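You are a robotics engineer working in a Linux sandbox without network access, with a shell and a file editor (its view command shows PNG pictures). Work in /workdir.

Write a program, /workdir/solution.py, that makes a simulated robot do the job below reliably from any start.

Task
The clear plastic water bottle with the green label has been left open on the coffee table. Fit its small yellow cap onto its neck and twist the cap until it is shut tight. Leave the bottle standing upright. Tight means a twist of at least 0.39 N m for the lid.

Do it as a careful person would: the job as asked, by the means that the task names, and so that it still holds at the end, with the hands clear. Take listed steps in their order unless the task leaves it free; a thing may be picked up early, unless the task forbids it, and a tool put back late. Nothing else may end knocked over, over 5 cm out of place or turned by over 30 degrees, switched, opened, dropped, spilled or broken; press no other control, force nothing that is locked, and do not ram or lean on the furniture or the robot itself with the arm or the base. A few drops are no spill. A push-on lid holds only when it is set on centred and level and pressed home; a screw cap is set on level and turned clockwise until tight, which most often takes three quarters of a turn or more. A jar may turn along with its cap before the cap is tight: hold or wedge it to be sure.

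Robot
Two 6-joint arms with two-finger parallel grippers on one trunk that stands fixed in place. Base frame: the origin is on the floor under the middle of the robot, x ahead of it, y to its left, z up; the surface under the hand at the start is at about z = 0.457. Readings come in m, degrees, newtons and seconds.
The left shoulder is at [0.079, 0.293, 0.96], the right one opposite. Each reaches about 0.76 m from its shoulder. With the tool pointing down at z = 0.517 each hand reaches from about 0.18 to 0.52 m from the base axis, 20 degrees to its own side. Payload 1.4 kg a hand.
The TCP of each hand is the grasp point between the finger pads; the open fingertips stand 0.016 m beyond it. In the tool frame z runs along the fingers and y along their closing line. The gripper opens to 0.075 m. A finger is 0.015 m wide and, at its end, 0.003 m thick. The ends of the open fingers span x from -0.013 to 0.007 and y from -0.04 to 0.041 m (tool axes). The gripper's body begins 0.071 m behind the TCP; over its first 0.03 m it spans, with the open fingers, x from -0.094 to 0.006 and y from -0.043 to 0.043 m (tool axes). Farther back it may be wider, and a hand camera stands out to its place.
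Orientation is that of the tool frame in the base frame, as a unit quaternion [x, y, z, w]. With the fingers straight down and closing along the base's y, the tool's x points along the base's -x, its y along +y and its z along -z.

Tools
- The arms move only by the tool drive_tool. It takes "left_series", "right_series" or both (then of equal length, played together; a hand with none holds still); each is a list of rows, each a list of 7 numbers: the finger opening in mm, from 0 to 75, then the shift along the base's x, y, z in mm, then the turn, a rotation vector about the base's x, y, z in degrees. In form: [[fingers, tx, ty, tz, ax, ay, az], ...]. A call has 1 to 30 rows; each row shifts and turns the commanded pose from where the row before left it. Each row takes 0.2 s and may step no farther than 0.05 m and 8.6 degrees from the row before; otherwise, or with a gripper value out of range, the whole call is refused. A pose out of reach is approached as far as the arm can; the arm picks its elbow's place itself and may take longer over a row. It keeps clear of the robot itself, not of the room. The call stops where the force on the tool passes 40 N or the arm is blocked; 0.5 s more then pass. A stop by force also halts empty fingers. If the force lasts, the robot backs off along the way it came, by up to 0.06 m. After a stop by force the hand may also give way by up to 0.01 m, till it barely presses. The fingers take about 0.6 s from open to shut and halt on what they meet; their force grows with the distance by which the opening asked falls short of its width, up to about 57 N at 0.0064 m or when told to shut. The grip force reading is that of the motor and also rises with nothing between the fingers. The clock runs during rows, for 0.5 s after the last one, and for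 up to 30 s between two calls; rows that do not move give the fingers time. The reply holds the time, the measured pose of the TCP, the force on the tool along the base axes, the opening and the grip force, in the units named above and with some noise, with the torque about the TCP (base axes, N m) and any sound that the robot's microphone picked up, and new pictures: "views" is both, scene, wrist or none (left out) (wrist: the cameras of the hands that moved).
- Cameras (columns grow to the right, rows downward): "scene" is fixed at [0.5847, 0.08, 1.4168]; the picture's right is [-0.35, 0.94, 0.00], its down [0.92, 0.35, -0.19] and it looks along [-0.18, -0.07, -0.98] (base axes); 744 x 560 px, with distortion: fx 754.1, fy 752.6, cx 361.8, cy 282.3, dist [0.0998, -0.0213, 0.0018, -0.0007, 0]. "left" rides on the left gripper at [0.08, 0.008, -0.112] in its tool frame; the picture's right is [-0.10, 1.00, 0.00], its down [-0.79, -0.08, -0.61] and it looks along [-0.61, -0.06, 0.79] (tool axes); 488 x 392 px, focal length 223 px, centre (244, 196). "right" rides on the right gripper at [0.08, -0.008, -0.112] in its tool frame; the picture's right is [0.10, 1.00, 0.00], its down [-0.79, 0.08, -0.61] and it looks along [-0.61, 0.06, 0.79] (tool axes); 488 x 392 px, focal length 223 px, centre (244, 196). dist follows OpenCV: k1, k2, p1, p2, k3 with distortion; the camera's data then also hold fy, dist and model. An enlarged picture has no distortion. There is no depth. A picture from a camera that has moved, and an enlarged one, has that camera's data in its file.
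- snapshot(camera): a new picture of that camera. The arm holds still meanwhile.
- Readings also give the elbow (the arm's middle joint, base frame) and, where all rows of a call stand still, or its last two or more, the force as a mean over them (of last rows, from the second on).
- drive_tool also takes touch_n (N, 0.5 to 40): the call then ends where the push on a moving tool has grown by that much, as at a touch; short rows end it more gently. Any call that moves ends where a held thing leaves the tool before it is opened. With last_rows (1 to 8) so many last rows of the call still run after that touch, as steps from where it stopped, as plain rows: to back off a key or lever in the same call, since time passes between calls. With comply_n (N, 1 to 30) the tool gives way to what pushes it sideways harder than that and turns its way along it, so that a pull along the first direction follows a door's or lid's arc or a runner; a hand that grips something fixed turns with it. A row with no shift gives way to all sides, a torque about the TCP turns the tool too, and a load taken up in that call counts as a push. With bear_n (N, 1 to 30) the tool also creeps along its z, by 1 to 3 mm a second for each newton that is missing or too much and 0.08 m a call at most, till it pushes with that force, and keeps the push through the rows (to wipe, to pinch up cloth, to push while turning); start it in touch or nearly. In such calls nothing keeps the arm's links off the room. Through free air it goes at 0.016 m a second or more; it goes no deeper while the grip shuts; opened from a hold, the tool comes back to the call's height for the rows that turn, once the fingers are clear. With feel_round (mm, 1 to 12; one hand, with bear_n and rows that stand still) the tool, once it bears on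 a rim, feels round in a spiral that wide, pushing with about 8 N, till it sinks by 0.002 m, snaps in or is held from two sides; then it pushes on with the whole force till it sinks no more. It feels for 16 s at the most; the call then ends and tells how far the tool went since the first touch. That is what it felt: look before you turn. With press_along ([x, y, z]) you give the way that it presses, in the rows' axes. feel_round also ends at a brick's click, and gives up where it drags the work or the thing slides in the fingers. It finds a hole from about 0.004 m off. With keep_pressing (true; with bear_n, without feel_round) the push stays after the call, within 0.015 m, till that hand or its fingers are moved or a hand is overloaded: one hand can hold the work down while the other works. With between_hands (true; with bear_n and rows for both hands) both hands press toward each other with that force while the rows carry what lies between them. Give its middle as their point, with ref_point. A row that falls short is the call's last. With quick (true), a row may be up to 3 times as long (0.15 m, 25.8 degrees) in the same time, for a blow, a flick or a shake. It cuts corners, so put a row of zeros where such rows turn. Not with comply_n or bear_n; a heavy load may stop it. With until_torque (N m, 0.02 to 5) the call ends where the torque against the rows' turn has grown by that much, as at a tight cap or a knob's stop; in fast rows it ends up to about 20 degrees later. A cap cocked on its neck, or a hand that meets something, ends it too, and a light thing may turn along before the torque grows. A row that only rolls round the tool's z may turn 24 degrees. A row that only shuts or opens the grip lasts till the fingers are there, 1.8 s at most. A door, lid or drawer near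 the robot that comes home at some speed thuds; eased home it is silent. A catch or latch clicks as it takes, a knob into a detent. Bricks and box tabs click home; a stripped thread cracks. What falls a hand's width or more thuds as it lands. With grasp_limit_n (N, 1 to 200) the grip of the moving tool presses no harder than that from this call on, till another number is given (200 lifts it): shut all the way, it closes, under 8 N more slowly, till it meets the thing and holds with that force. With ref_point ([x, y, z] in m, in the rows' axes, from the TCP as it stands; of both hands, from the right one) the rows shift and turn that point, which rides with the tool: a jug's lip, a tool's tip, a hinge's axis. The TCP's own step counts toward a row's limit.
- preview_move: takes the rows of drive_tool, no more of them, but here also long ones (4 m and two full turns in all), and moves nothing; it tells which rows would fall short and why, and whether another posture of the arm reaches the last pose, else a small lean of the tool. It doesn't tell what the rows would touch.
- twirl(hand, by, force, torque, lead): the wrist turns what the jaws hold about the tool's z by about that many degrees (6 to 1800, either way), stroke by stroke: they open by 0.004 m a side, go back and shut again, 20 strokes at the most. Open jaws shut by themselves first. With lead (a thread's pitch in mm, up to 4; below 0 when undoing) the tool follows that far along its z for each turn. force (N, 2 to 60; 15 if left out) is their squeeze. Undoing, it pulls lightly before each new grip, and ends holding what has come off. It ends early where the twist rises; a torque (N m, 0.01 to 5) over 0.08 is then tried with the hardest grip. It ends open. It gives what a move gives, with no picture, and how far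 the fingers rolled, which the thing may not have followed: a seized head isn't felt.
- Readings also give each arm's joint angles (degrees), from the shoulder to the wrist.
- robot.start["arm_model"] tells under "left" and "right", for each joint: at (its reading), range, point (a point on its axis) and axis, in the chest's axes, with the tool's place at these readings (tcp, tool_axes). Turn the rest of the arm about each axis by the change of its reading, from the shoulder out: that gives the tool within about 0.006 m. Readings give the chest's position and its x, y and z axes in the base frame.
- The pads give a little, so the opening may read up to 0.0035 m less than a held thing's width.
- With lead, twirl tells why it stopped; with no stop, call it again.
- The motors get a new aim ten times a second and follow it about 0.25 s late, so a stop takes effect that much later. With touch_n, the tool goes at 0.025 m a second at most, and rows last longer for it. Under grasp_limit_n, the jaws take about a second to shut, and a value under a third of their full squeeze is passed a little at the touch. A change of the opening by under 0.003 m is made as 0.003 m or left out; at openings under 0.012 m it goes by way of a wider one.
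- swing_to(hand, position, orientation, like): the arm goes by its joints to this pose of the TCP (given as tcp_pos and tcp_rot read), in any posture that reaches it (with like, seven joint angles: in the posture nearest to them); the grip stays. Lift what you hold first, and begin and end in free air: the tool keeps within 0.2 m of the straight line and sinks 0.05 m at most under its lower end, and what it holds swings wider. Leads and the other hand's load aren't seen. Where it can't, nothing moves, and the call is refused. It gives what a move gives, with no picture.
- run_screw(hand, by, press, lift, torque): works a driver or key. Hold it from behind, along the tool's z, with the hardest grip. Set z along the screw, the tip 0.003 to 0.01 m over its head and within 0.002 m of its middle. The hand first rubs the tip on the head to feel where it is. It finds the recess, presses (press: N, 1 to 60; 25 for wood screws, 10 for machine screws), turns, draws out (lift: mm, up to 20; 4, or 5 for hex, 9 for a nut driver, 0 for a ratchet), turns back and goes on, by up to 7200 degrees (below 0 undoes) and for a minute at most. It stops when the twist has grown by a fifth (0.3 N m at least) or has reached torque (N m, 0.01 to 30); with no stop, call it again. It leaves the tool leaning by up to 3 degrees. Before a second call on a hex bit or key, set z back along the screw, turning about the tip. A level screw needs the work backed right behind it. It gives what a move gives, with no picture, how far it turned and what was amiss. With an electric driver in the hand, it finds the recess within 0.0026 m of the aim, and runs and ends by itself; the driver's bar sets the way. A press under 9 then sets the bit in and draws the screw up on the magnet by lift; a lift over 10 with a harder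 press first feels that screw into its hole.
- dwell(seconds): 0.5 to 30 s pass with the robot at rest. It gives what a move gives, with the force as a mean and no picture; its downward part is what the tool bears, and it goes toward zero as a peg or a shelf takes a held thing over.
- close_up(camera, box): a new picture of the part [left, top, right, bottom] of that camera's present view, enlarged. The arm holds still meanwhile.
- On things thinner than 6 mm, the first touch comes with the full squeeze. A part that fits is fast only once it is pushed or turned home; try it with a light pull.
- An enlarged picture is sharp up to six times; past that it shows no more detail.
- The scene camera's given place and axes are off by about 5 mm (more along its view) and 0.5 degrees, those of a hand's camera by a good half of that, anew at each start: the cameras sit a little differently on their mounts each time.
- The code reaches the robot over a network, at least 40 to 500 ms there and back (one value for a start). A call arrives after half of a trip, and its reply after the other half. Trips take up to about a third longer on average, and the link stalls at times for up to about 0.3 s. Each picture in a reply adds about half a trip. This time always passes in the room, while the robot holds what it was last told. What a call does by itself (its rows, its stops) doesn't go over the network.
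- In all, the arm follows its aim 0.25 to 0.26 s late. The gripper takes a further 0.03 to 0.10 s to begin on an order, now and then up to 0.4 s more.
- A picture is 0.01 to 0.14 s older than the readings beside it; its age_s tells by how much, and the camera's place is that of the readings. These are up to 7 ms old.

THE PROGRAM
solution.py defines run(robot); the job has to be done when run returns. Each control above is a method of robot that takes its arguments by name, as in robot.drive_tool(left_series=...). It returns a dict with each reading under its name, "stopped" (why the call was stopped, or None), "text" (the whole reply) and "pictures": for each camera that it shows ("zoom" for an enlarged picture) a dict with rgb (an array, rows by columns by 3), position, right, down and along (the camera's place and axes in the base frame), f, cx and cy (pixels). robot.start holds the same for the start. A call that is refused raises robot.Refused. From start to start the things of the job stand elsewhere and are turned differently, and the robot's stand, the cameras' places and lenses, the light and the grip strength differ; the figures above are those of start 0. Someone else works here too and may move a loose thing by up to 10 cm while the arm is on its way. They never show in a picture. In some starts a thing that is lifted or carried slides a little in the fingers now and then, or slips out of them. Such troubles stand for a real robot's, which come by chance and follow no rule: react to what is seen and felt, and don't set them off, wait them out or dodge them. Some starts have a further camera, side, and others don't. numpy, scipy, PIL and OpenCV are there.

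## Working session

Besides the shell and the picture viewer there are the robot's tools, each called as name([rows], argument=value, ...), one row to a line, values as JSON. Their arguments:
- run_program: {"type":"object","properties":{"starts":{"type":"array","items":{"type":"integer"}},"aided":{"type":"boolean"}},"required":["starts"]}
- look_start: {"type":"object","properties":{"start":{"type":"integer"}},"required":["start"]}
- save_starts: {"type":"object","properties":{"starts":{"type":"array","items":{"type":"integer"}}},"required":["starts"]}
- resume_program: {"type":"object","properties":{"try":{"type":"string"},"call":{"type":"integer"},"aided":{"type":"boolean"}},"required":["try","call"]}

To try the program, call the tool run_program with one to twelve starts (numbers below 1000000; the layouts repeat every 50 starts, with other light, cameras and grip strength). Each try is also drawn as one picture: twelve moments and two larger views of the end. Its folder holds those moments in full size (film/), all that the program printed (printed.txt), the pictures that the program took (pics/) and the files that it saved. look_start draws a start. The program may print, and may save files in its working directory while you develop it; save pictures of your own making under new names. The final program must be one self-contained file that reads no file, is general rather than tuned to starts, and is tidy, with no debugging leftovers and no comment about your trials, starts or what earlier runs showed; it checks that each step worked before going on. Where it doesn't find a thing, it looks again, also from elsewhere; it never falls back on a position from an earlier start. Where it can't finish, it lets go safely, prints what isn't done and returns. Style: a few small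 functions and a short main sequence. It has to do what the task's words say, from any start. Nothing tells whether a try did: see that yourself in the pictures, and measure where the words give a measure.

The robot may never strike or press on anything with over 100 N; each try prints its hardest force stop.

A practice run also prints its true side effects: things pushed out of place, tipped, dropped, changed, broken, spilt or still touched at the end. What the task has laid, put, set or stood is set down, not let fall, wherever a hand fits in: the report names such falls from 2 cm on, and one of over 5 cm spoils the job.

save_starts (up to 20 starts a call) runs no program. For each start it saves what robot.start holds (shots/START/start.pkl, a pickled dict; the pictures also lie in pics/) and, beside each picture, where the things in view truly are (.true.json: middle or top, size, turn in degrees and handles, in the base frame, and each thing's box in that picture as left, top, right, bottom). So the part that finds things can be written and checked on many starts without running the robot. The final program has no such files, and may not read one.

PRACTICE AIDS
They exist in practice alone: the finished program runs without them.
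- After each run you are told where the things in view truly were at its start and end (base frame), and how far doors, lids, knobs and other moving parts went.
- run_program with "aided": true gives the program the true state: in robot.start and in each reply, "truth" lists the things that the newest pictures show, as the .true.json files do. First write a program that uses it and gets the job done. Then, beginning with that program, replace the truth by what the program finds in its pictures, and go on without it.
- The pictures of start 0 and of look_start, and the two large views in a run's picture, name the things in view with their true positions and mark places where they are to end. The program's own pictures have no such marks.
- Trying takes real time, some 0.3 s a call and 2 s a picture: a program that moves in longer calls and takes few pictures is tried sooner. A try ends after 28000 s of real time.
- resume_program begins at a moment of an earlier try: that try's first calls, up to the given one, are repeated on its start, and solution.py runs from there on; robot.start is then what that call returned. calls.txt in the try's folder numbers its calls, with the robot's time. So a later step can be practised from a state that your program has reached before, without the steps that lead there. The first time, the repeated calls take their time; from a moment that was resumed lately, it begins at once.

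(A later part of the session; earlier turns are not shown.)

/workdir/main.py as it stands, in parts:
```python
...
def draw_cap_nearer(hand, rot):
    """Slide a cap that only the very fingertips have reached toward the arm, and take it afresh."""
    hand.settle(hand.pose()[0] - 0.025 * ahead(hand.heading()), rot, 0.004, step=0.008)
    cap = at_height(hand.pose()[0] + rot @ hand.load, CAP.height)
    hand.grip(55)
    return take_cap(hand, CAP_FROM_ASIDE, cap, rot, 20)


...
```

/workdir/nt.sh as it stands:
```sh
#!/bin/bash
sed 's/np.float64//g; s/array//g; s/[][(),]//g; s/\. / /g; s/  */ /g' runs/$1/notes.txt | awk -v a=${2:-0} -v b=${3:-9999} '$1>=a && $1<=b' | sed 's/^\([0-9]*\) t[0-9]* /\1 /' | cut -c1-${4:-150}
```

run_program(starts=[53,153,203,100,250], aided=true)

```text
start 53: the program ran to its end; ended at 55 s after 49 calls; force stops 0; side effects: water bottle/cap is still touched; picture: runs/030_start53/film.png
truly, at the start (base frame, m): water bottle middle [0.593, 0.05, 0.563], turned -73.0 degrees; cologne pump middle [0.452, 0.298, 0.621], slid to -0.0 (shut 0.0, open 0.014); lemon cologne bottle middle [0.46, 0.29, 0.526], turned -135.0 degrees; backgammon checker middle [0.224, 0.334, 0.469], turned -135.0 degrees; television remote channel three key middle [0.659, 0.167, 0.477], slid to -0.0 (shut 0.0, open 0.003); television remote channel four key middle [0.676, 0.15, 0.477], slid to -0.0 (shut 0.0, open 0.003)
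truly, at the end (base frame, m): water bottle middle [0.593, 0.05, 0.563], turned -73.0 degrees; lid middle [0.57, -0.057, 0.489], turned -134.0 degrees; television remote channel four key middle [0.676, 0.15, 0.477], slid to -0.0 (shut 0.0, open 0.003); television remote channel three key middle [0.659, 0.167, 0.477], slid to -0.0 (shut 0.0, open 0.003); television remote channel two key middle [0.693, 0.167, 0.477], slid to -0.0 (shut 0.0, open 0.003); cologne pump middle [0.452, 0.298, 0.621], slid to -0.0 (shut 0.0, open 0.014); television remote channel one key middle [0.676, 0.184, 0.477], slid to -0.0 (shut 0.0, open 0.003); air conditioner remote middle [0.799, 0.12, 0.466], turned 135.0 degrees; television remote middle [0.714, 0.205, 0.466], turned -45.0 degrees; lemon cologne bottle middle [0.46, 0.29, 0.526], turned -135.0 degrees; backgammon checker middle [0.224, 0.334, 0.469], turned -135.0 degrees; backgammon checker middle [0.199, 0.309, 0.469], turned -135.0 degrees; die middle [0.272, 0.484, 0.471], turned -80.0 degrees; die middle [0.269, 0.523, 0.471], turned -115.0 degrees; backgammon case middle [0.266, 0.512, 0.471], turned -45.0 degrees
truly, parts that move: cologne pump slides from 0 (shut) to 14 (open) mm: -0 at the start, -0 to -0 on the way, -0 at the end; television remote channel three key slides from 0 (shut) to 3 (open) mm: -0 at the start, -0 to -0 on the way, -0 at the end; television remote channel four key slides from 0 (shut) to 3 (open) mm: -0 at the start, -0 to -0 on the way, -0 at the end; television remote channel one key slides from 0 (shut) to 3 (open) mm: -0 at the start, -0 to -0 on the way, -0 at the end; television remote channel two key slides from 0 (shut) to 3 (open) mm: -0 at the start, -0 to -0 on the way, -0 at the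 end; air conditioner remote power key slides from 0 (shut) to 3 (open) mm: -0 at the start, -0 to -0 on the way, -0 at the end; air conditioner remote warmer key slides from 0 (shut) to 3 (open) mm: -0 at the start, -0 to -0 on the way, -0 at the end; air conditioner remote cooler key slides from 0 (shut) to 3 (open) mm: -0 at the start, -0 to -0 on the way, -0 at the end

start 153: the program ran to its end; ended at 56 s after 48 calls; force stops 0; side effects: water bottle/cap is still touched; picture: runs/030_start153/film.png
truly, at the start (base frame, m): water bottle middle [0.593, 0.05, 0.563], turned -73.0 degrees; cologne pump middle [0.452, 0.298, 0.621], slid to -0.0 (shut 0.0, open 0.014); lemon cologne bottle middle [0.46, 0.29, 0.526], turned -135.0 degrees; turkish delight middle [0.59, 0.42, 0.478], turned -119.0 degrees; turkish delight middle [0.611, 0.399, 0.478], turned -103.0 degrees; turkish delight middle [0.569, 0.441, 0.478], turned -135.0 degrees
truly, at the end (base frame, m): water bottle middle [0.593, 0.05, 0.563], turned -73.0 degrees; lid middle [0.572, -0.059, 0.489], turned -134.0 degrees; television remote channel four key middle [0.676, 0.15, 0.477], slid to -0.0 (shut 0.0, open 0.003); cologne pump middle [0.452, 0.298, 0.621], slid to -0.0 (shut 0.0, open 0.014); air conditioner remote middle [0.799, 0.12, 0.466], turned 135.0 degrees; television remote middle [0.714, 0.205, 0.466], turned -45.0 degrees; television remote mute key middle [0.743, 0.234, 0.477], slid to -0.0 (shut 0.0, open 0.003); lemon cologne bottle middle [0.46, 0.29, 0.526], turned -135.0 degrees; backgammon checker middle [0.224, 0.334, 0.469], turned -135.0 degrees; backgammon checker middle [0.199, 0.309, 0.469], turned -135.0 degrees; die middle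 [0.272, 0.484, 0.471], turned -80.0 degrees; die middle [0.269, 0.523, 0.471], turned -115.0 degrees; backgammon case middle [0.266, 0.512, 0.471], turned -45.0 degrees
truly, parts that move: cologne pump slides from 0 (shut) to 14 (open) mm: -0 at the start, -0 to -0 on the way, -0 at the end; television remote channel three key slides from 0 (shut) to 3 (open) mm: -0 at the start, -0 to -0 on the way, -0 at the end; television remote channel four key slides from 0 (shut) to 3 (open) mm: -0 at the start, -0 to -0 on the way, -0 at the end; television remote channel two key slides from 0 (shut) to 3 (open) mm: -0 at the start, -0 to -0 on the way, -0 at the end; television remote channel one key slides from 0 (shut) to 3 (open) mm: -0 at the start, -0 to -0 on the way, -0 at the end; air conditioner remote power key slides from 0 (shut) to 3 (open) mm: -0 at the start, -0 to -0 on the way, -0 at the end; television remote softer key slides from 0 (shut) to 3 (open) mm: -0 at the start, -0 to -0 on the way, -0 at the end; television remote mute key slides from 0 (shut) to 3 (open) mm: -0 at the start, -0 to -0 on the way, -0 at the end

start 203: the program ran to its end; ended at 58 s after 39 calls; force stops 0; side effects: water bottle/cap is still touched; picture: runs/030_start203/film.png
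truly, at the start (base frame, m): water bottle middle [0.593, 0.05, 0.563], turned -73.0 degrees; cologne pump middle [0.452, 0.298, 0.621], slid to -0.0 (shut 0.0, open 0.014); lemon cologne bottle middle [0.46, 0.29, 0.526], turned -135.0 degrees
truly, at the end (base frame, m): water bottle middle [0.593, 0.05, 0.563], turned -73.0 degrees; lid middle [0.562, -0.063, 0.479], turned -134.0 degrees; television remote channel four key middle [0.676, 0.15, 0.477], slid to -0.0 (shut 0.0, open 0.003); television remote channel three key middle [0.659, 0.167, 0.477], slid to -0.0 (shut 0.0, open 0.003); air conditioner remote power key middle [0.764, 0.085, 0.477], slid to -0.0 (shut 0.0, open 0.003); cologne pump middle [0.452, 0.298, 0.621], slid to -0.0 (shut 0.0, open 0.014); television remote channel two key middle [0.693, 0.167, 0.477], slid to -0.0 (shut 0.0, open 0.003); television remote channel one key middle [0.676, 0.184, 0.477], slid to -0.0 (shut 0.0, open 0.003); television remote last channel key middle [0.714, 0.188, 0.477], slid to -0.0 (shut 0.0, open 0.003); air conditioner remote warmer key middle [0.791, 0.129, 0.477], slid to -0.0 (shut 0.0, open 0.003); television remote softer key middle [0.697, 0.205, 0.477], slid to -0.0 (shut 0.0, open 0.003); air conditioner remote middle [0.799, 0.12, 0.466], turned 135.0 degrees; television remote middle [0.714, 0.205, 0.466], turned -45.0 degrees; television remote next channel key middle [0.737, 0.211, 0.477], slid to -0.0 (shut 0.0, open 0.003); television remote louder key middle [0.72, 0.228, 0.477], slid to -0.0 (shut 0.0, open 0.003); television remote mute key middle [0.743, 0.234, 0.477], slid to -0.0 (shut 0.0, open 0.003)
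truly, parts that move: cologne pump slides from 0 (shut) to 14 (open) mm: -0 at the start, -0 to -0 on the way, -0 at the end; television remote channel three key slides from 0 (shut) to 3 (open) mm: -0 at the start, -0 to -0 on the way, -0 at the end; television remote channel four key slides from 0 (shut) to 3 (open) mm: -0 at the start, -0 to -0 on the way, -0 at the end; air conditioner remote power key slides from 0 (shut) to 3 (open) mm: -0 at the start, -0 to -0 on the way, -0 at the end; television remote channel two key slides from 0 (shut) to 3 (open) mm: -0 at the start, -0 to -0 on the way, -0 at the end; television remote channel one key slides from 0 (shut) to 3 (open) mm: -0 at the start, -0 to -0 on the way, -0 at the end; television remote last channel key slides from 0 (shut) to 3 (open) mm: -0 at the start, -0 to -0 on the way, -0 at the end; television remote softer key slides from 0 (shut) to 3 (open) mm: -0 at the start, -0 to -0 on the way, -0 at the end

start 100: the program ran to its end; ended at 39 s after 22 calls; force stops 0; side effects: water bottle/cap is still touched; picture: runs/030_start100/film.png
truly, at the start (base frame, m): water bottle middle [0.564, 0.136, 0.563], turned 72.0 degrees; cologne pump middle [0.452, 0.298, 0.621], slid to -0.0 (shut 0.0, open 0.014); lemon cologne bottle middle [0.46, 0.29, 0.526], turned -135.0 degrees; turkish delight middle [0.569, 0.441, 0.478], turned -135.0 degrees; turkish delight middle [0.59, 0.42, 0.478], turned -119.0 degrees; turkish delight middle [0.611, 0.399, 0.478], turned -103.0 degrees; backgammon checker middle [0.224, 0.334, 0.469], turned -135.0 degrees; lid middle [0.587, -0.049, 0.463], turned -135.0 degrees; backgammon checker middle [0.199, 0.309, 0.469], turned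 -135.0 degrees; turkish delight middle [0.591, 0.464, 0.478], turned -127.0 degrees; meze plate middle [0.601, 0.431, 0.47], turned -135.0 degrees; turkish delight middle [0.612, 0.443, 0.478], turned -111.0 degrees; turkish delight middle [0.634, 0.421, 0.478], turned -96.0 degrees; television remote channel three key middle [0.659, 0.167, 0.477], slid to -0.0 (shut 0.0, open 0.003); television remote channel one key middle [0.676, 0.184, 0.477], slid to -0.0 (shut 0.0, open 0.003); backgammon checker middle [0.444, 0.554, 0.469], turned -135.0 degrees
truly, at the end (base frame, m): water bottle middle [0.564, 0.136, 0.563], turned 72.0 degrees; lid middle [0.584, -0.054, 0.487], turned -135.0 degrees; television remote channel four key middle [0.676, 0.15, 0.477], slid to -0.0 (shut 0.0, open 0.003); air conditioner remote power key middle [0.764, 0.085, 0.477], slid to -0.0 (shut 0.0, open 0.003); television remote channel three key middle [0.659, 0.167, 0.477], slid to -0.0 (shut 0.0, open 0.003); television remote channel two key middle [0.693, 0.167, 0.477], slid to -0.0 (shut 0.0, open 0.003); television remote channel one key middle [0.676, 0.184, 0.477], slid to -0.0 (shut 0.0, open 0.003); cologne pump middle [0.452, 0.298, 0.621], slid to -0.0 (shut 0.0, open 0.014); air conditioner remote middle [0.799, 0.12, 0.466], turned 135.0 degrees; television remote middle [0.714, 0.205, 0.466], turned -45.0 degrees; lemon cologne bottle middle [0.46, 0.29, 0.526], turned -135.0 degrees; backgammon checker middle [0.224, 0.334, 0.469], turned -135.0 degrees; backgammon checker middle [0.199, 0.309, 0.469], turned -135.0 degrees; backgammon case middle [0.266, 0.512, 0.471], turned -45.0 degrees
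truly, parts that move: cologne pump slides from 0 (shut) to 14 (open) mm: -0 at the start, -0 to -0 on the way, -0 at the end; television remote channel three key slides from 0 (shut) to 3 (open) mm: -0 at the start, -0 to -0 on the way, -0 at the end; television remote channel one key slides from 0 (shut) to 3 (open) mm: -0 at the start, -0 to -0 on the way, -0 at the end; television remote channel four key slides from 0 (shut) to 3 (open) mm: -0 at the start, -0 to -0 on the way, -0 at the end; air conditioner remote power key slides from 0 (shut) to 3 (open) mm: -0 at the start, -0 to -0 on the way, -0 at the end; television remote channel two key slides from 0 (shut) to 3 (open) mm: -0 at the start, -0 to -0 on the way, -0 at the end; television remote last channel key slides from 0 (shut) to 3 (open) mm: -0 at the start, -0 to -0 on the way, -0 at the end; air conditioner remote warmer key slides from 0 (shut) to 3 (open) mm: -0 at the start, -0 to -0 on the way, -0 at the end

start 250: the program ran to its end; ended at 37 s after 23 calls; force stops 0; side effects: water bottle/cap is still touched; picture: runs/030_start250/film.png
truly, at the start (base frame, m): water bottle middle [0.564, 0.136, 0.563], turned 72.0 degrees; cologne pump middle [0.452, 0.298, 0.621], slid to -0.0 (shut 0.0, open 0.014); lemon cologne bottle middle [0.46, 0.29, 0.526], turned -135.0 degrees
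truly, at the end (base frame, m): water bottle middle [0.564, 0.136, 0.563], turned 72.0 degrees; lid middle [0.577, -0.055, 0.48], turned -135.0 degrees; television remote channel four key middle [0.676, 0.15, 0.477], slid to -0.0 (shut 0.0, open 0.003); air conditioner remote power key middle [0.764, 0.085, 0.477], slid to -0.0 (shut 0.0, open 0.003); television remote channel three key middle [0.659, 0.167, 0.477], slid to -0.0 (shut 0.0, open 0.003); television remote channel two key middle [0.693, 0.167, 0.477], slid to -0.0 (shut 0.0, open 0.003); television remote channel one key middle [0.676, 0.184, 0.477], slid to -0.0 (shut 0.0, open 0.003); cologne pump middle [0.452, 0.298, 0.621], slid to -0.0 (shut 0.0, open 0.014); air conditioner remote middle [0.799, 0.12, 0.466], turned 135.0 degrees; television remote middle [0.714, 0.205, 0.466], turned -45.0 degrees; lemon cologne bottle middle [0.46, 0.29, 0.526], turned -135.0 degrees; backgammon checker middle [0.224, 0.334, 0.469], turned -135.0 degrees; backgammon checker middle [0.199, 0.309, 0.469], turned -135.0 degrees; die middle [0.272, 0.484, 0.471], turned -80.0 degrees; die middle [0.269, 0.523, 0.471], turned -115.0 degrees; backgammon case middle [0.266, 0.512, 0.471], turned -45.0 degrees
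truly, parts that move: cologne pump slides from 0 (shut) to 14 (open) mm: -0 at the start, -0 to -0 on the way, -0 at the end; television remote channel three key slides from 0 (shut) to 3 (open) mm: -0 at the start, -0 to -0 on the way, -0 at the end; television remote channel four key slides from 0 (shut) to 3 (open) mm: -0 at the start, -0 to -0 on the way, -0 at the end; television remote channel one key slides from 0 (shut) to 3 (open) mm: -0 at the start, -0 to -0 on the way, -0 at the end; handset drawer slides from 0 (shut) to 208 (open) mm: 0 at the start, 0 to 0 on the way, 0 at the end; television remote channel two key slides from 0 (shut) to 3 (open) mm: -0 at the start, -0 to -0 on the way, -0 at the end; air conditioner remote power key slides from 0 (shut) to 3 (open) mm: -0 at the start, -0 to -0 on the way, -0 at the end; television remote softer key slides from 0 (shut) to 3 (open) mm: -0 at the start, -0 to -0 on the way, -0 at the end
```

```bash
cd /workdir && python3 sm.py 030; for s in 53 153 203 100 250; do echo $s; ./nt.sh 030_start$s 11 200 130 | grep -E 'settle|grip 0|FAIL|TEXT' | head -8; done
```

```text
53: SU4 PI11 c(13 25.4 48) DRAW -7.8 -0. 7.4 ENDS -1.5 -0. 0.4
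100: SU4 PI11 ENDS 1. 0. 1.6
153: SU4 PI11 c(20 25.2 45) DRAW -7.2 0. 10.9 ENDS 1. 0. 2.1
203: SU4 PI11 c(3 26.3 48) DRAW -6.1 -0. 7.5 ENDS 0.8 -0. 0.3
250: SU4 PI11 ENDS 0.1 0. 1.6
53
33 settle right 583.1 -52.3 484.5 miss 2 0 2 sag 0 0.6 -0.7 0.1 0 -0.1
35 settle right 577.6 -53.1 464.8 miss 8 2 0 sag -0.2 0.3 -0.2 -0.3 -0.2 -0.1
36 grip 0 20 right 575.3 -55 461.1 lag 2.1 1.6 2.8 F -3.1 -1.8 3.4 w 0.0302 16.0
38 settle right 556.3 -63.9 463 miss -4 0 -2 -4 -2 -2 sag -0.2 -0.1 -0.1 1 -0.2 -0.1
41 settle right 563.8 -60.1 485.8 miss 3 -1 4 2 1 4 sag 0 -0.4 -0.1 0.2 -0.2 0 
47 settle right 566.7 -57.6 462.6 miss -3 -3 -5 -3 0 -1 -2 -2 -2 3 2 4 2 1 4 sag -0.1 0.3 -0.4 0 -0.2 0 
48 grip 0 20 right 566.9 -56.5 462.6 lag -4.5 -1.9 -5.2 F -0.3 -0.4 0.3 w 0.0308 16.2
153
34 settle right 595 -51.3 486.2 miss -1 -1 0 sag -0 0.4 0.1 -0.2 -0.2 -0.2
37 settle right 580.4 -58.2 460.9 miss 14 6 -1 13 6 1 sag -0 0.5 -0.7 0.2 -0.1 -0.2
38 grip 0 20 right 582.3 -58.7 461.3 lag 5.7 2.3 5.7 F 5.3 1.9 0.0 w 0.0291 15.6
40 settle right 562.4 -67.6 462.8 miss -4 -2 -2 -3 -2 -2 sag -0 0.2 -0.2 1.1 -0.2 -0.2
43 settle right 572.9 -63.1 487.3 miss 7 3 7 1 1 2 sag -0 -0 -0.5 0.5 -0.2 -0.2
46 settle right 577.9 -60.6 464.6 miss -3 -2 -1 0 1 0 sag -0 -0.1 0.1 -0.1 -0 -0.1
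47 grip 0 20 right 577 -60.1 464.3 lag -5.3 -1.7 -5.5 F 4.4 1.5 0.0 w 0.0308 16.0
203
22 settle right 584.4 -43 480.8 miss 2 -1 3 sag -0.1 0.4 -0.5 0.3 -0.3 -0.3
25 settle right 579.1 -46.1 461.5 miss 10 4 2 8 3 0 sag -0.1 0.3 -0.3 -0.4 -0.3 -0.3
26 grip 0 20 right 578 -46.5 459.3 lag 1.3 2.7 2.6 F 4.7 1.9 -0.3 w 0.0304 15.9
29 settle right 559.6 -55.9 461.5 miss -6 -2 -3 -3 -2 -3 -4 -2 -2 sag -0.1 0.2 0.4 0.7 0.3 0.1
33 settle right 566.9 -53 486.1 miss 8 5 11 2 2 4 1 1 3 sag -0.1 -0.6 0.4 -0.3 -0.2 -0.3
37 settle right 570.8 -49.4 462.7 miss -4 -2 -4 -3 -2 -2 -1 0 1 sag -0.1 0.1 -0 -0.1 -0.2 -0.1
38 grip 0 20 right 570 -49.4 461 lag 3.2 3.6 4.5 F -7.9 -4.1 9.2 w 0.0307 16.0
100
17 settle right 592.9 -42.1 480.9 miss 2 -1 3 sag -0.1 0.1 0.2 -0 -0.1 0.1
20 settle right 594.1 -43.6 461.1 miss 1 -1 2 -1 1 1 sag -0.1 -0.2 0.5 0.2 0.1 0.1
21 grip 0 20 right 593.8 -45.1 461.2 lag -3.5 -0.2 -4.5 F 6.3 2.7 -0.1 w 0.0308 17.1
250
17 settle right 596.2 -57.1 484.8 miss 1 0 2 sag -0 0.3 -0.1 -0.1 0 -0 
21 settle right 595.1 -55.9 462.8 miss 1 0 2 -3 1 -1 2 0 2 sag -0.1 0.2 -0 0 -0.3 0.1
22 grip 0 20 right 595.6 -56.4 463.4 lag 3.8 -0.2 4 F 1.8 1.3 -0.2 w 0.0308 15.9
```

```bash
cd /workdir && rm stop.txt && sed -i 's/hand.pose()\[0\] - 0.025 \* ahead(hand.heading())/hand.pose()[0] - 0.035 * ahead(hand.heading())/' main.py && cat main.py dev.py > solution.py
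```

```text
(no output)
```

run_program(starts=[106], aided=true)

```text
start 106: the program ran to its end; ended at 285 s after 236 calls; force stops 0; side effects: none; picture: runs/031_start106/film.png
truly, at the start (base frame, m): water bottle middle [0.26, -0.047, 0.563], turned -22.0 degrees; cologne pump middle [0.345, 0.263, 0.621], slid to -0.0 (shut 0.0, open 0.014); lemon cologne bottle middle [0.354, 0.255, 0.526], turned -135.0 degrees; lid middle [0.481, -0.085, 0.463], turned -135.0 degrees; television remote channel three key middle [0.553, 0.132, 0.477], slid to -0.0 (shut 0.0, open 0.003); television remote channel four key middle [0.57, 0.115, 0.477], slid to -0.0 (shut 0.0, open 0.003); television remote channel one key middle [0.57, 0.148, 0.477], slid to -0.0 (shut 0.0, open 0.003); television remote channel two key middle [0.587, 0.132, 0.477], slid to -0.0 (shut 0.0, open 0.003)
truly, at the end (base frame, m): water bottle middle [0.274, -0.033, 0.563], turned -22.0 degrees; cologne pump middle [0.345, 0.263, 0.621], slid to -0.0 (shut 0.0, open 0.014); lemon cologne bottle middle [0.354, 0.255, 0.526], turned -135.0 degrees; lid middle [0.274, -0.033, 0.667], turned 23.0 degrees; turkish delight middle [0.462, 0.406, 0.478], turned -135.0 degrees; turkish delight middle [0.484, 0.385, 0.478], turned -119.0 degrees; turkish delight middle [0.505, 0.363, 0.478], turned -103.0 degrees; turkish delight middle [0.485, 0.429, 0.478], turned -127.0 degrees; turkish delight middle [0.506, 0.407, 0.478], turned -111.0 degrees; meze plate middle [0.495, 0.396, 0.47], turned -135.0 degrees; turkish delight middle [0.528, 0.386, 0.478], turned -96.0 degrees; backgammon checker middle [0.338, 0.519, 0.469], turned -135.0 degrees; backgammon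 checker middle [0.118, 0.299, 0.469], turned -135.0 degrees; backgammon case middle [0.16, 0.477, 0.471], turned -45.0 degrees
truly, parts that move: cologne pump slides from 0 (shut) to 14 (open) mm: -0 at the start, -0 to -0 on the way, -0 at the end; television remote channel three key slides from 0 (shut) to 3 (open) mm: -0 at the start, -0 to -0 on the way, -0 at the end; television remote channel four key slides from 0 (shut) to 3 (open) mm: -0 at the start, -0 to -0 on the way, -0 at the end; television remote channel one key slides from 0 (shut) to 3 (open) mm: -0 at the start, -0 to -0 on the way, -0 at the end; television remote channel two key slides from 0 (shut) to 3 (open) mm: -0 at the start, -0 to -0 on the way, -0 at the end; air conditioner remote power key slides from 0 (shut) to 3 (open) mm: -0 at the start, -0 to -0 on the way, -0 at the end; television remote last channel key slides from 0 (shut) to 3 (open) mm: -0 at the start, -0 to -0 on the way, -0 at the end; television remote softer key slides from 0 (shut) to 3 (open) mm: -0 at the start, -0 to -0 on the way, -0 at the end
```

```bash
cd /workdir && python3 sm.py 031; ./nt.sh 031_start106 0 400 190 | awk '/MAKE_ROOM/{p=1} /TIGHTEN/{p=0} /PUT_BOT/{p=1} p'
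```

```text
106: [t285 274 -33 667 t0 t0 turned 262] SU4 PI11 SE21 c(4.5 97.8) hF hF hF hT CH106 HO107 c(3.3 98 72 0.6) MA124 c(539 0 39.3 130) CARRY c(10.5 20 6.4 110) TI142 WF9:.00/.06 WF9:.04/.00 WT8:.52/.66 WT2:.57/.60 PU215 CARRY WI222 c(3 81.9) WI234
124 MAKE_ROOM | lid 257 -47 670 y-76 t1 bot 258 -47 564 y-23 t1
129 choose left 539.0 0 39.3 130 
130 settle right 244.2 -38.2 567.9 miss 2 1 1 sag 0.7 0.4 0.1 -1.7 0.1 1.2
133 settle right 394.3 78.5 569.5 miss 2 -4 -3 0 -1 0 sag 0.5 0.3 0.1 0.4 0.4 -0.2
134 settle right 395.5 80.1 556.8 miss -1 -2 -3 sag 0.5 0.6 0.2 0 0.5 -0.1
135 settle right 394 80.5 556 miss 0 -2 -4 sag 0.6 0.4 0.1 -0.6 0.5 0.4
135 carry 394 78 457 | lid 400 71 670 y-85 t0 bot 400 71 564 y-31 t0
136 grip 75 right 393.9 80 555.2 lag 5.3 0.6 7.3 F -0.6 -1.9 3.3 w 0.0746 0.1
137 grip 0 36 right 394.4 80 554.4 lag 5.8 0.7 6.5 F -1.8 -0.6 3.5 w 0.0634 35.7
142 choose left 10.5 20 6.4 110 
215 PUT_BOTTLE_BACK | lid 401 71 667 y13 t0 bot 401 71 564 y-32 t0
216 nudge 0 0 55.7 left 394.9 66.5 744.2 lag -3.9 5 -5.7 F 0.9 0.6 -1.4 w 0.0545 0.1
219 settle right 392.4 78.9 566.4 miss 2 2 6 2 1 3 sag 0.6 -0.2 0.2 -0.6 0.1 0.4
220 settle right 267.5 -22.3 570.4 miss -1 0 -1 sag 0.6 0 0.2 -0.9 0.3 0.8
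221 settle right 267.2 -21.5 555 miss -1 -1 -1 sag 0.6 0.2 0.2 -0.8 0.3 0.7
222 settle right 265.2 -23.3 552.2 miss 1 1 0 sag 0.6 0.4 0 -0.6 0.8 0.6
222 carry 266.2 -22.6 554.1 | lid 274 -33 667 y23 t0 bot 274 -33 564 y-22 t0
222 WITHDRAW | lid 274 -33 667 y23 t0 bot 274 -33 564 y-22 t0
223 grip 75 right 265.1 -23.5 551.3 lag 5.2 0.6 4.8 F 0.3 0.1 2.7 w 0.0749 0.2
225 nudge 0 0 198.3 right 280.9 -124.6 744.4 lag 2.8 -2.1 -5.1 F 1.4 0.2 -2.8 w 0.0749 0.0
231 choose right 3.0 81.905
233 fingers 0.4 -0 -0.5 q0.80
233 grain None
234 measure bottle ok 270 -28.2 656.2 d 0.3 14.2 -12.8 lean 0 -0 q0.81 l0.80 | lid 274 -33 667 y23 t0 bot 274 -33 563 y-22 t0
234 WITHDRAW | lid 274 -33 667 y23 t0 bot 274 -33 563 y-22 t0
236 END | lid 274 -33 667 y23 t0 bot 274 -33 563 y-22 t0
```

```bash
cd /workdir && ./nt.sh 031_start106 28 107 130 | grep -v happ | sed 's/ ld .* q/ q/'; python3 - <<'E'
import pickle,numpy as np
L=pickle.load(open('/workdir/runs/031_start106/log.pkl','rb'))
for i in range(138,143):
    n,kw,o=L[i]
    if n=='preview_move': print(i,o['text'][:200].replace('\n',' '))
E
```

```text
28 choose right 4.5 97.799
30 grain None
31 measure bottle ok 255.6 -43.7 647 d -1.3 11 -10 lean 0 -0 q0.78 l0.85 | lid 257 -56 750 y-66 t1 bot 260 -47 563 y-22 t0
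34 rel -1.4 -0.4 36.6 L -0.6 -6.7 T -1.3 -1.8 36.0 t7/0 N -2.1 1.5 1.2 lag 1.3 q 72 82
36 rel -1.7 -0.7 30.9 L -0.6 -6.2 T -2.3 -1.7 30.0 t7/0 N -1.3 0.7 1.0 lag 1.1 q 72 80
38 rel -1.3 -0.7 25.8 L -0.5 -6.3 T -2.3 -1.7 25.0 t8/0 N -0.3 0.5 0.4 lag 1.0 q 81 79
40 rel -2.4 -0.4 23.2 L -0.3 -6.7 T -3.2 -1.6 23.0 t8/0 N -0.4 0.5 0.2 lag 0.2 q 80 80
42 rel -1.2 -2.1 19.9 L -0.5 -6.9 T -3.4 -2.6 19.0 t8/0 N -0.7 0.4 0.3 lag 3.1 q 80 80
44 rel -1.0 -2.2 20.1 L -0.5 -7.6 T -1.4 -2.8 19.0 t9/1 N 1.6 -0.2 0.7 lag 5.6 q 79 80
46 rel -1.5 -2.2 20.2 L -0.7 -8.0 T -0.5 -4.0 20.0 t10/2 N 5.8 -0.7 0.9 lag 7.7 q 77 81
48 rel 1.0 -0.4 18.9 L -1.1 -8.7 T 1.7 -2.3 17.0 t10/2 N 4.9 -1.6 0.1 lag 7.6 q 81 85
48 hook False
49 nudge 0 0 30 right 252.2 -46.1 690.2 lag 1.7 -2.1 -1 F 1.4 0.5 -6.0 w 0.031 16.0
52 rel -2.3 0.8 38.9 L -0.4 -7.2 T -3.1 -0.6 38.0 t8/0 N 0.1 -0.3 -0.3 lag 0.6 q 78 80
54 rel -2.7 0.7 33.7 L -0.3 -7.3 T -3.1 -0.6 33.0 t8/0 N -0.0 -0.2 -0.0 lag 0.5 q 73 81
56 rel -5.2 0.5 28.8 L -0.3 -7.2 T -5.1 -0.3 28.0 t8/0 N 0.4 0.1 -0.2 lag 0.4 q 73 80
58 rel -4.5 0.4 24.5 L -0.2 -6.9 T -5.1 -0.3 24.0 t8/0 N -0.3 0.3 0.2 lag 1.2 q 80 81
60 rel -1.6 -1.9 18.8 L -0.3 -6.7 T -4.4 -2.4 19.0 t8/0 N -2.0 0.7 0.5 lag 1.9 q 81 75
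62 rel -3.0 -1.8 19.2 L -0.9 -7.6 T -3.4 -2.6 18.0 t9/1 N 1.9 0.2 0.4 lag 4.0 q 81 83
64 rel -2.6 -1.3 19.1 L -0.8 -8.2 T -3.4 -2.5 18.0 t9/1 N 3.0 0.1 0.8 lag 6.0 q 79 83
66 rel -2.0 -0.9 18.9 L -0.6 -8.1 T -1.4 -2.8 18.0 t10/1 N 5.6 -0.4 1.1 lag 8.0 q 81 83
66 hook False
67 nudge 0 0 30 right 253.6 -47.6 690.2 lag 1.4 -1.4 -1.4 F 1.6 0.6 -4.7 w 0.031 16.0
70 rel -2.9 0.5 39.1 L -0.2 -7.5 T -3.1 -0.5 38.0 t9/0 N -0.1 0.1 0.0 lag 2.1 q 81 76
72 rel -2.4 0.5 34.5 L -0.2 -7.5 T -3.1 -0.5 34.0 t9/0 N 0.1 0.3 0.1 lag 2.7 q 79 81
74 rel -3.0 -0.5 29.7 L -0.3 -7.8 T -3.3 -1.5 29.0 t9/0 N 1.0 0.6 0.1 lag 2.6 q 79 83
76 rel -1.7 -1.0 24.6 L -0.2 -7.0 T -3.3 -1.5 24.0 t9/0 N 0.4 1.0 0.1 lag 2.8 q 83 81
78 rel -1.7 -1.5 19.2 L -0.2 -7.7 T -2.4 -2.7 18.0 t9/0 N -0.1 0.7 0.2 lag 3.3 q 80 82
80 rel -1.5 -1.4 19.2 L -0.4 -8.1 T -1.4 -2.8 18.0 t9/1 N 1.9 -0.4 0.4 lag 5.4 q 79 79
82 rel -1.6 -1.2 19.2 L -0.5 -8.6 T -1.4 -2.8 18.0 t10/1 N 4.6 -0.9 0.7 lag 7.6 q 79 84
84 rel -0.3 -0.8 18.6 L -0.7 -8.8 T 0.7 -2.1 19.0 t11/2 N 8.0 -1.3 1.4 lag 9.7 q 81 83
84 hook False
85 nudge 0 0 30 right 253.3 -45.7 688.8 lag 1.2 -1.6 -1.3 F 1.0 1.6 -3.6 w 0.031 15.9
88 rel -2.2 3.0 38.7 L -0.0 -7.5 T -3.8 1.6 38.0 t8/0 N 0.1 -0.8 -0.3 lag 1.6 q 76 75
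90 rel -1.6 1.2 34.3 L -0.1 -7.2 T -3.0 0.4 34.0 t8/0 N -0.4 -0.3 -0.0 lag 2.4 q 80 76
92 rel -3.9 -0.1 28.9 L -0.0 -7.4 T -5.2 -1.3 28.0 t8/0 N 0.1 0.2 0.2 lag 2.0 q 74 78
94 rel -3.3 -0.4 22.9 L -0.1 -6.7 T -5.2 -1.3 23.0 t8/0 N -0.3 0.6 0.3 lag 1.4 q 80 80
96 rel -3.4 -1.2 19.1 L -0.2 -7.8 T -5.4 -2.2 18.0 t9/0 N -0.2 0.5 0.2 lag 3.2 q 76 80
98 rel -2.6 -1.1 18.8 L -0.2 -7.4 T -4.4 -2.4 18.0 t9/1 N 2.3 0.2 0.6 lag 5.4 q 76 81
100 rel -2.2 -0.9 18.7 L -0.1 -7.8 T -2.4 -2.7 18.0 t10/1 N 4.5 -0.0 0.6 lag 7.1 q 81 86
102 rel -2.2 -0.7 18.6 L -0.2 -8.7 T -1.4 -2.8 18.0 t10/2 N 6.4 -1.0 1.2 lag 9.4 q 79 80
104 rel 0.9 -0.7 15.2 L -0.4 -8.1 T 0.7 -2.1 14.0 t9/1 N 3.3 0.3 0.6 lag 5.8 q 79 79
104 hook True
105 grip 55 right 257 -44.9 664.3 lag 3.7 -0.4 4.3 F 1.5 -0.3 3.3 w 0.0548 0.0
106 nudge 0 0 30 right 255.3 -46.2 687.8 lag 2.1 -1.6 -2 F 0.7 -0.9 -3.6 w 0.0548 0.0
106 CHECK_SEAT | lid 260 -46 670 y-76 t0 bot 260 -46 563 y-23 t0
107 rel 0.7 0.3 13.5 L -1.7 0.3 T 0.0 0.0 13.0 t0/0 N 1.5 1.2 0.1 lag -1.6 q 81 83
107 HOLD_BOTTLE | lid 260 -46 670 y-76 t0 bot 260 -46 563 y-23 t0
138 left hand would fall short: row 8, 9, 10, 11, 12, 13, 14, 15, 16, 17, 18, 19 (row 8: the arm would meet the other arm; short by 0.024 m and 0.0 degrees; another posture of the arm reaches the last pos
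139 left hand would fall short: row 18, 19, 22 (row 18: the arm would meet the other arm; short by 0.006 m and 0.0 degrees; no clear posture reaches the last pose from here; it does with the tool turned b
140 left hand would fall short: row 7, 8, 9, 10, 11, 12, 13, 14, 15, 16, 17, 18, 19, 20, 21 (row 7: the arm would meet the other arm; short by 0.019 m and 25.0 degrees; another posture of the arm reaches 
141 left hand would fall short: row 20 (row 20: the arm would meet the other arm; short by 0.005 m and 0.0 degrees; another posture of the arm reaches the last pose)
142 left hand would fall short: row 9, 10, 11, 12, 13, 14, 15, 16, 17 (row 9: the arm would meet the other arm; short by 0.004 m and 6.0 degrees; another posture of the arm reaches the last pose)
```

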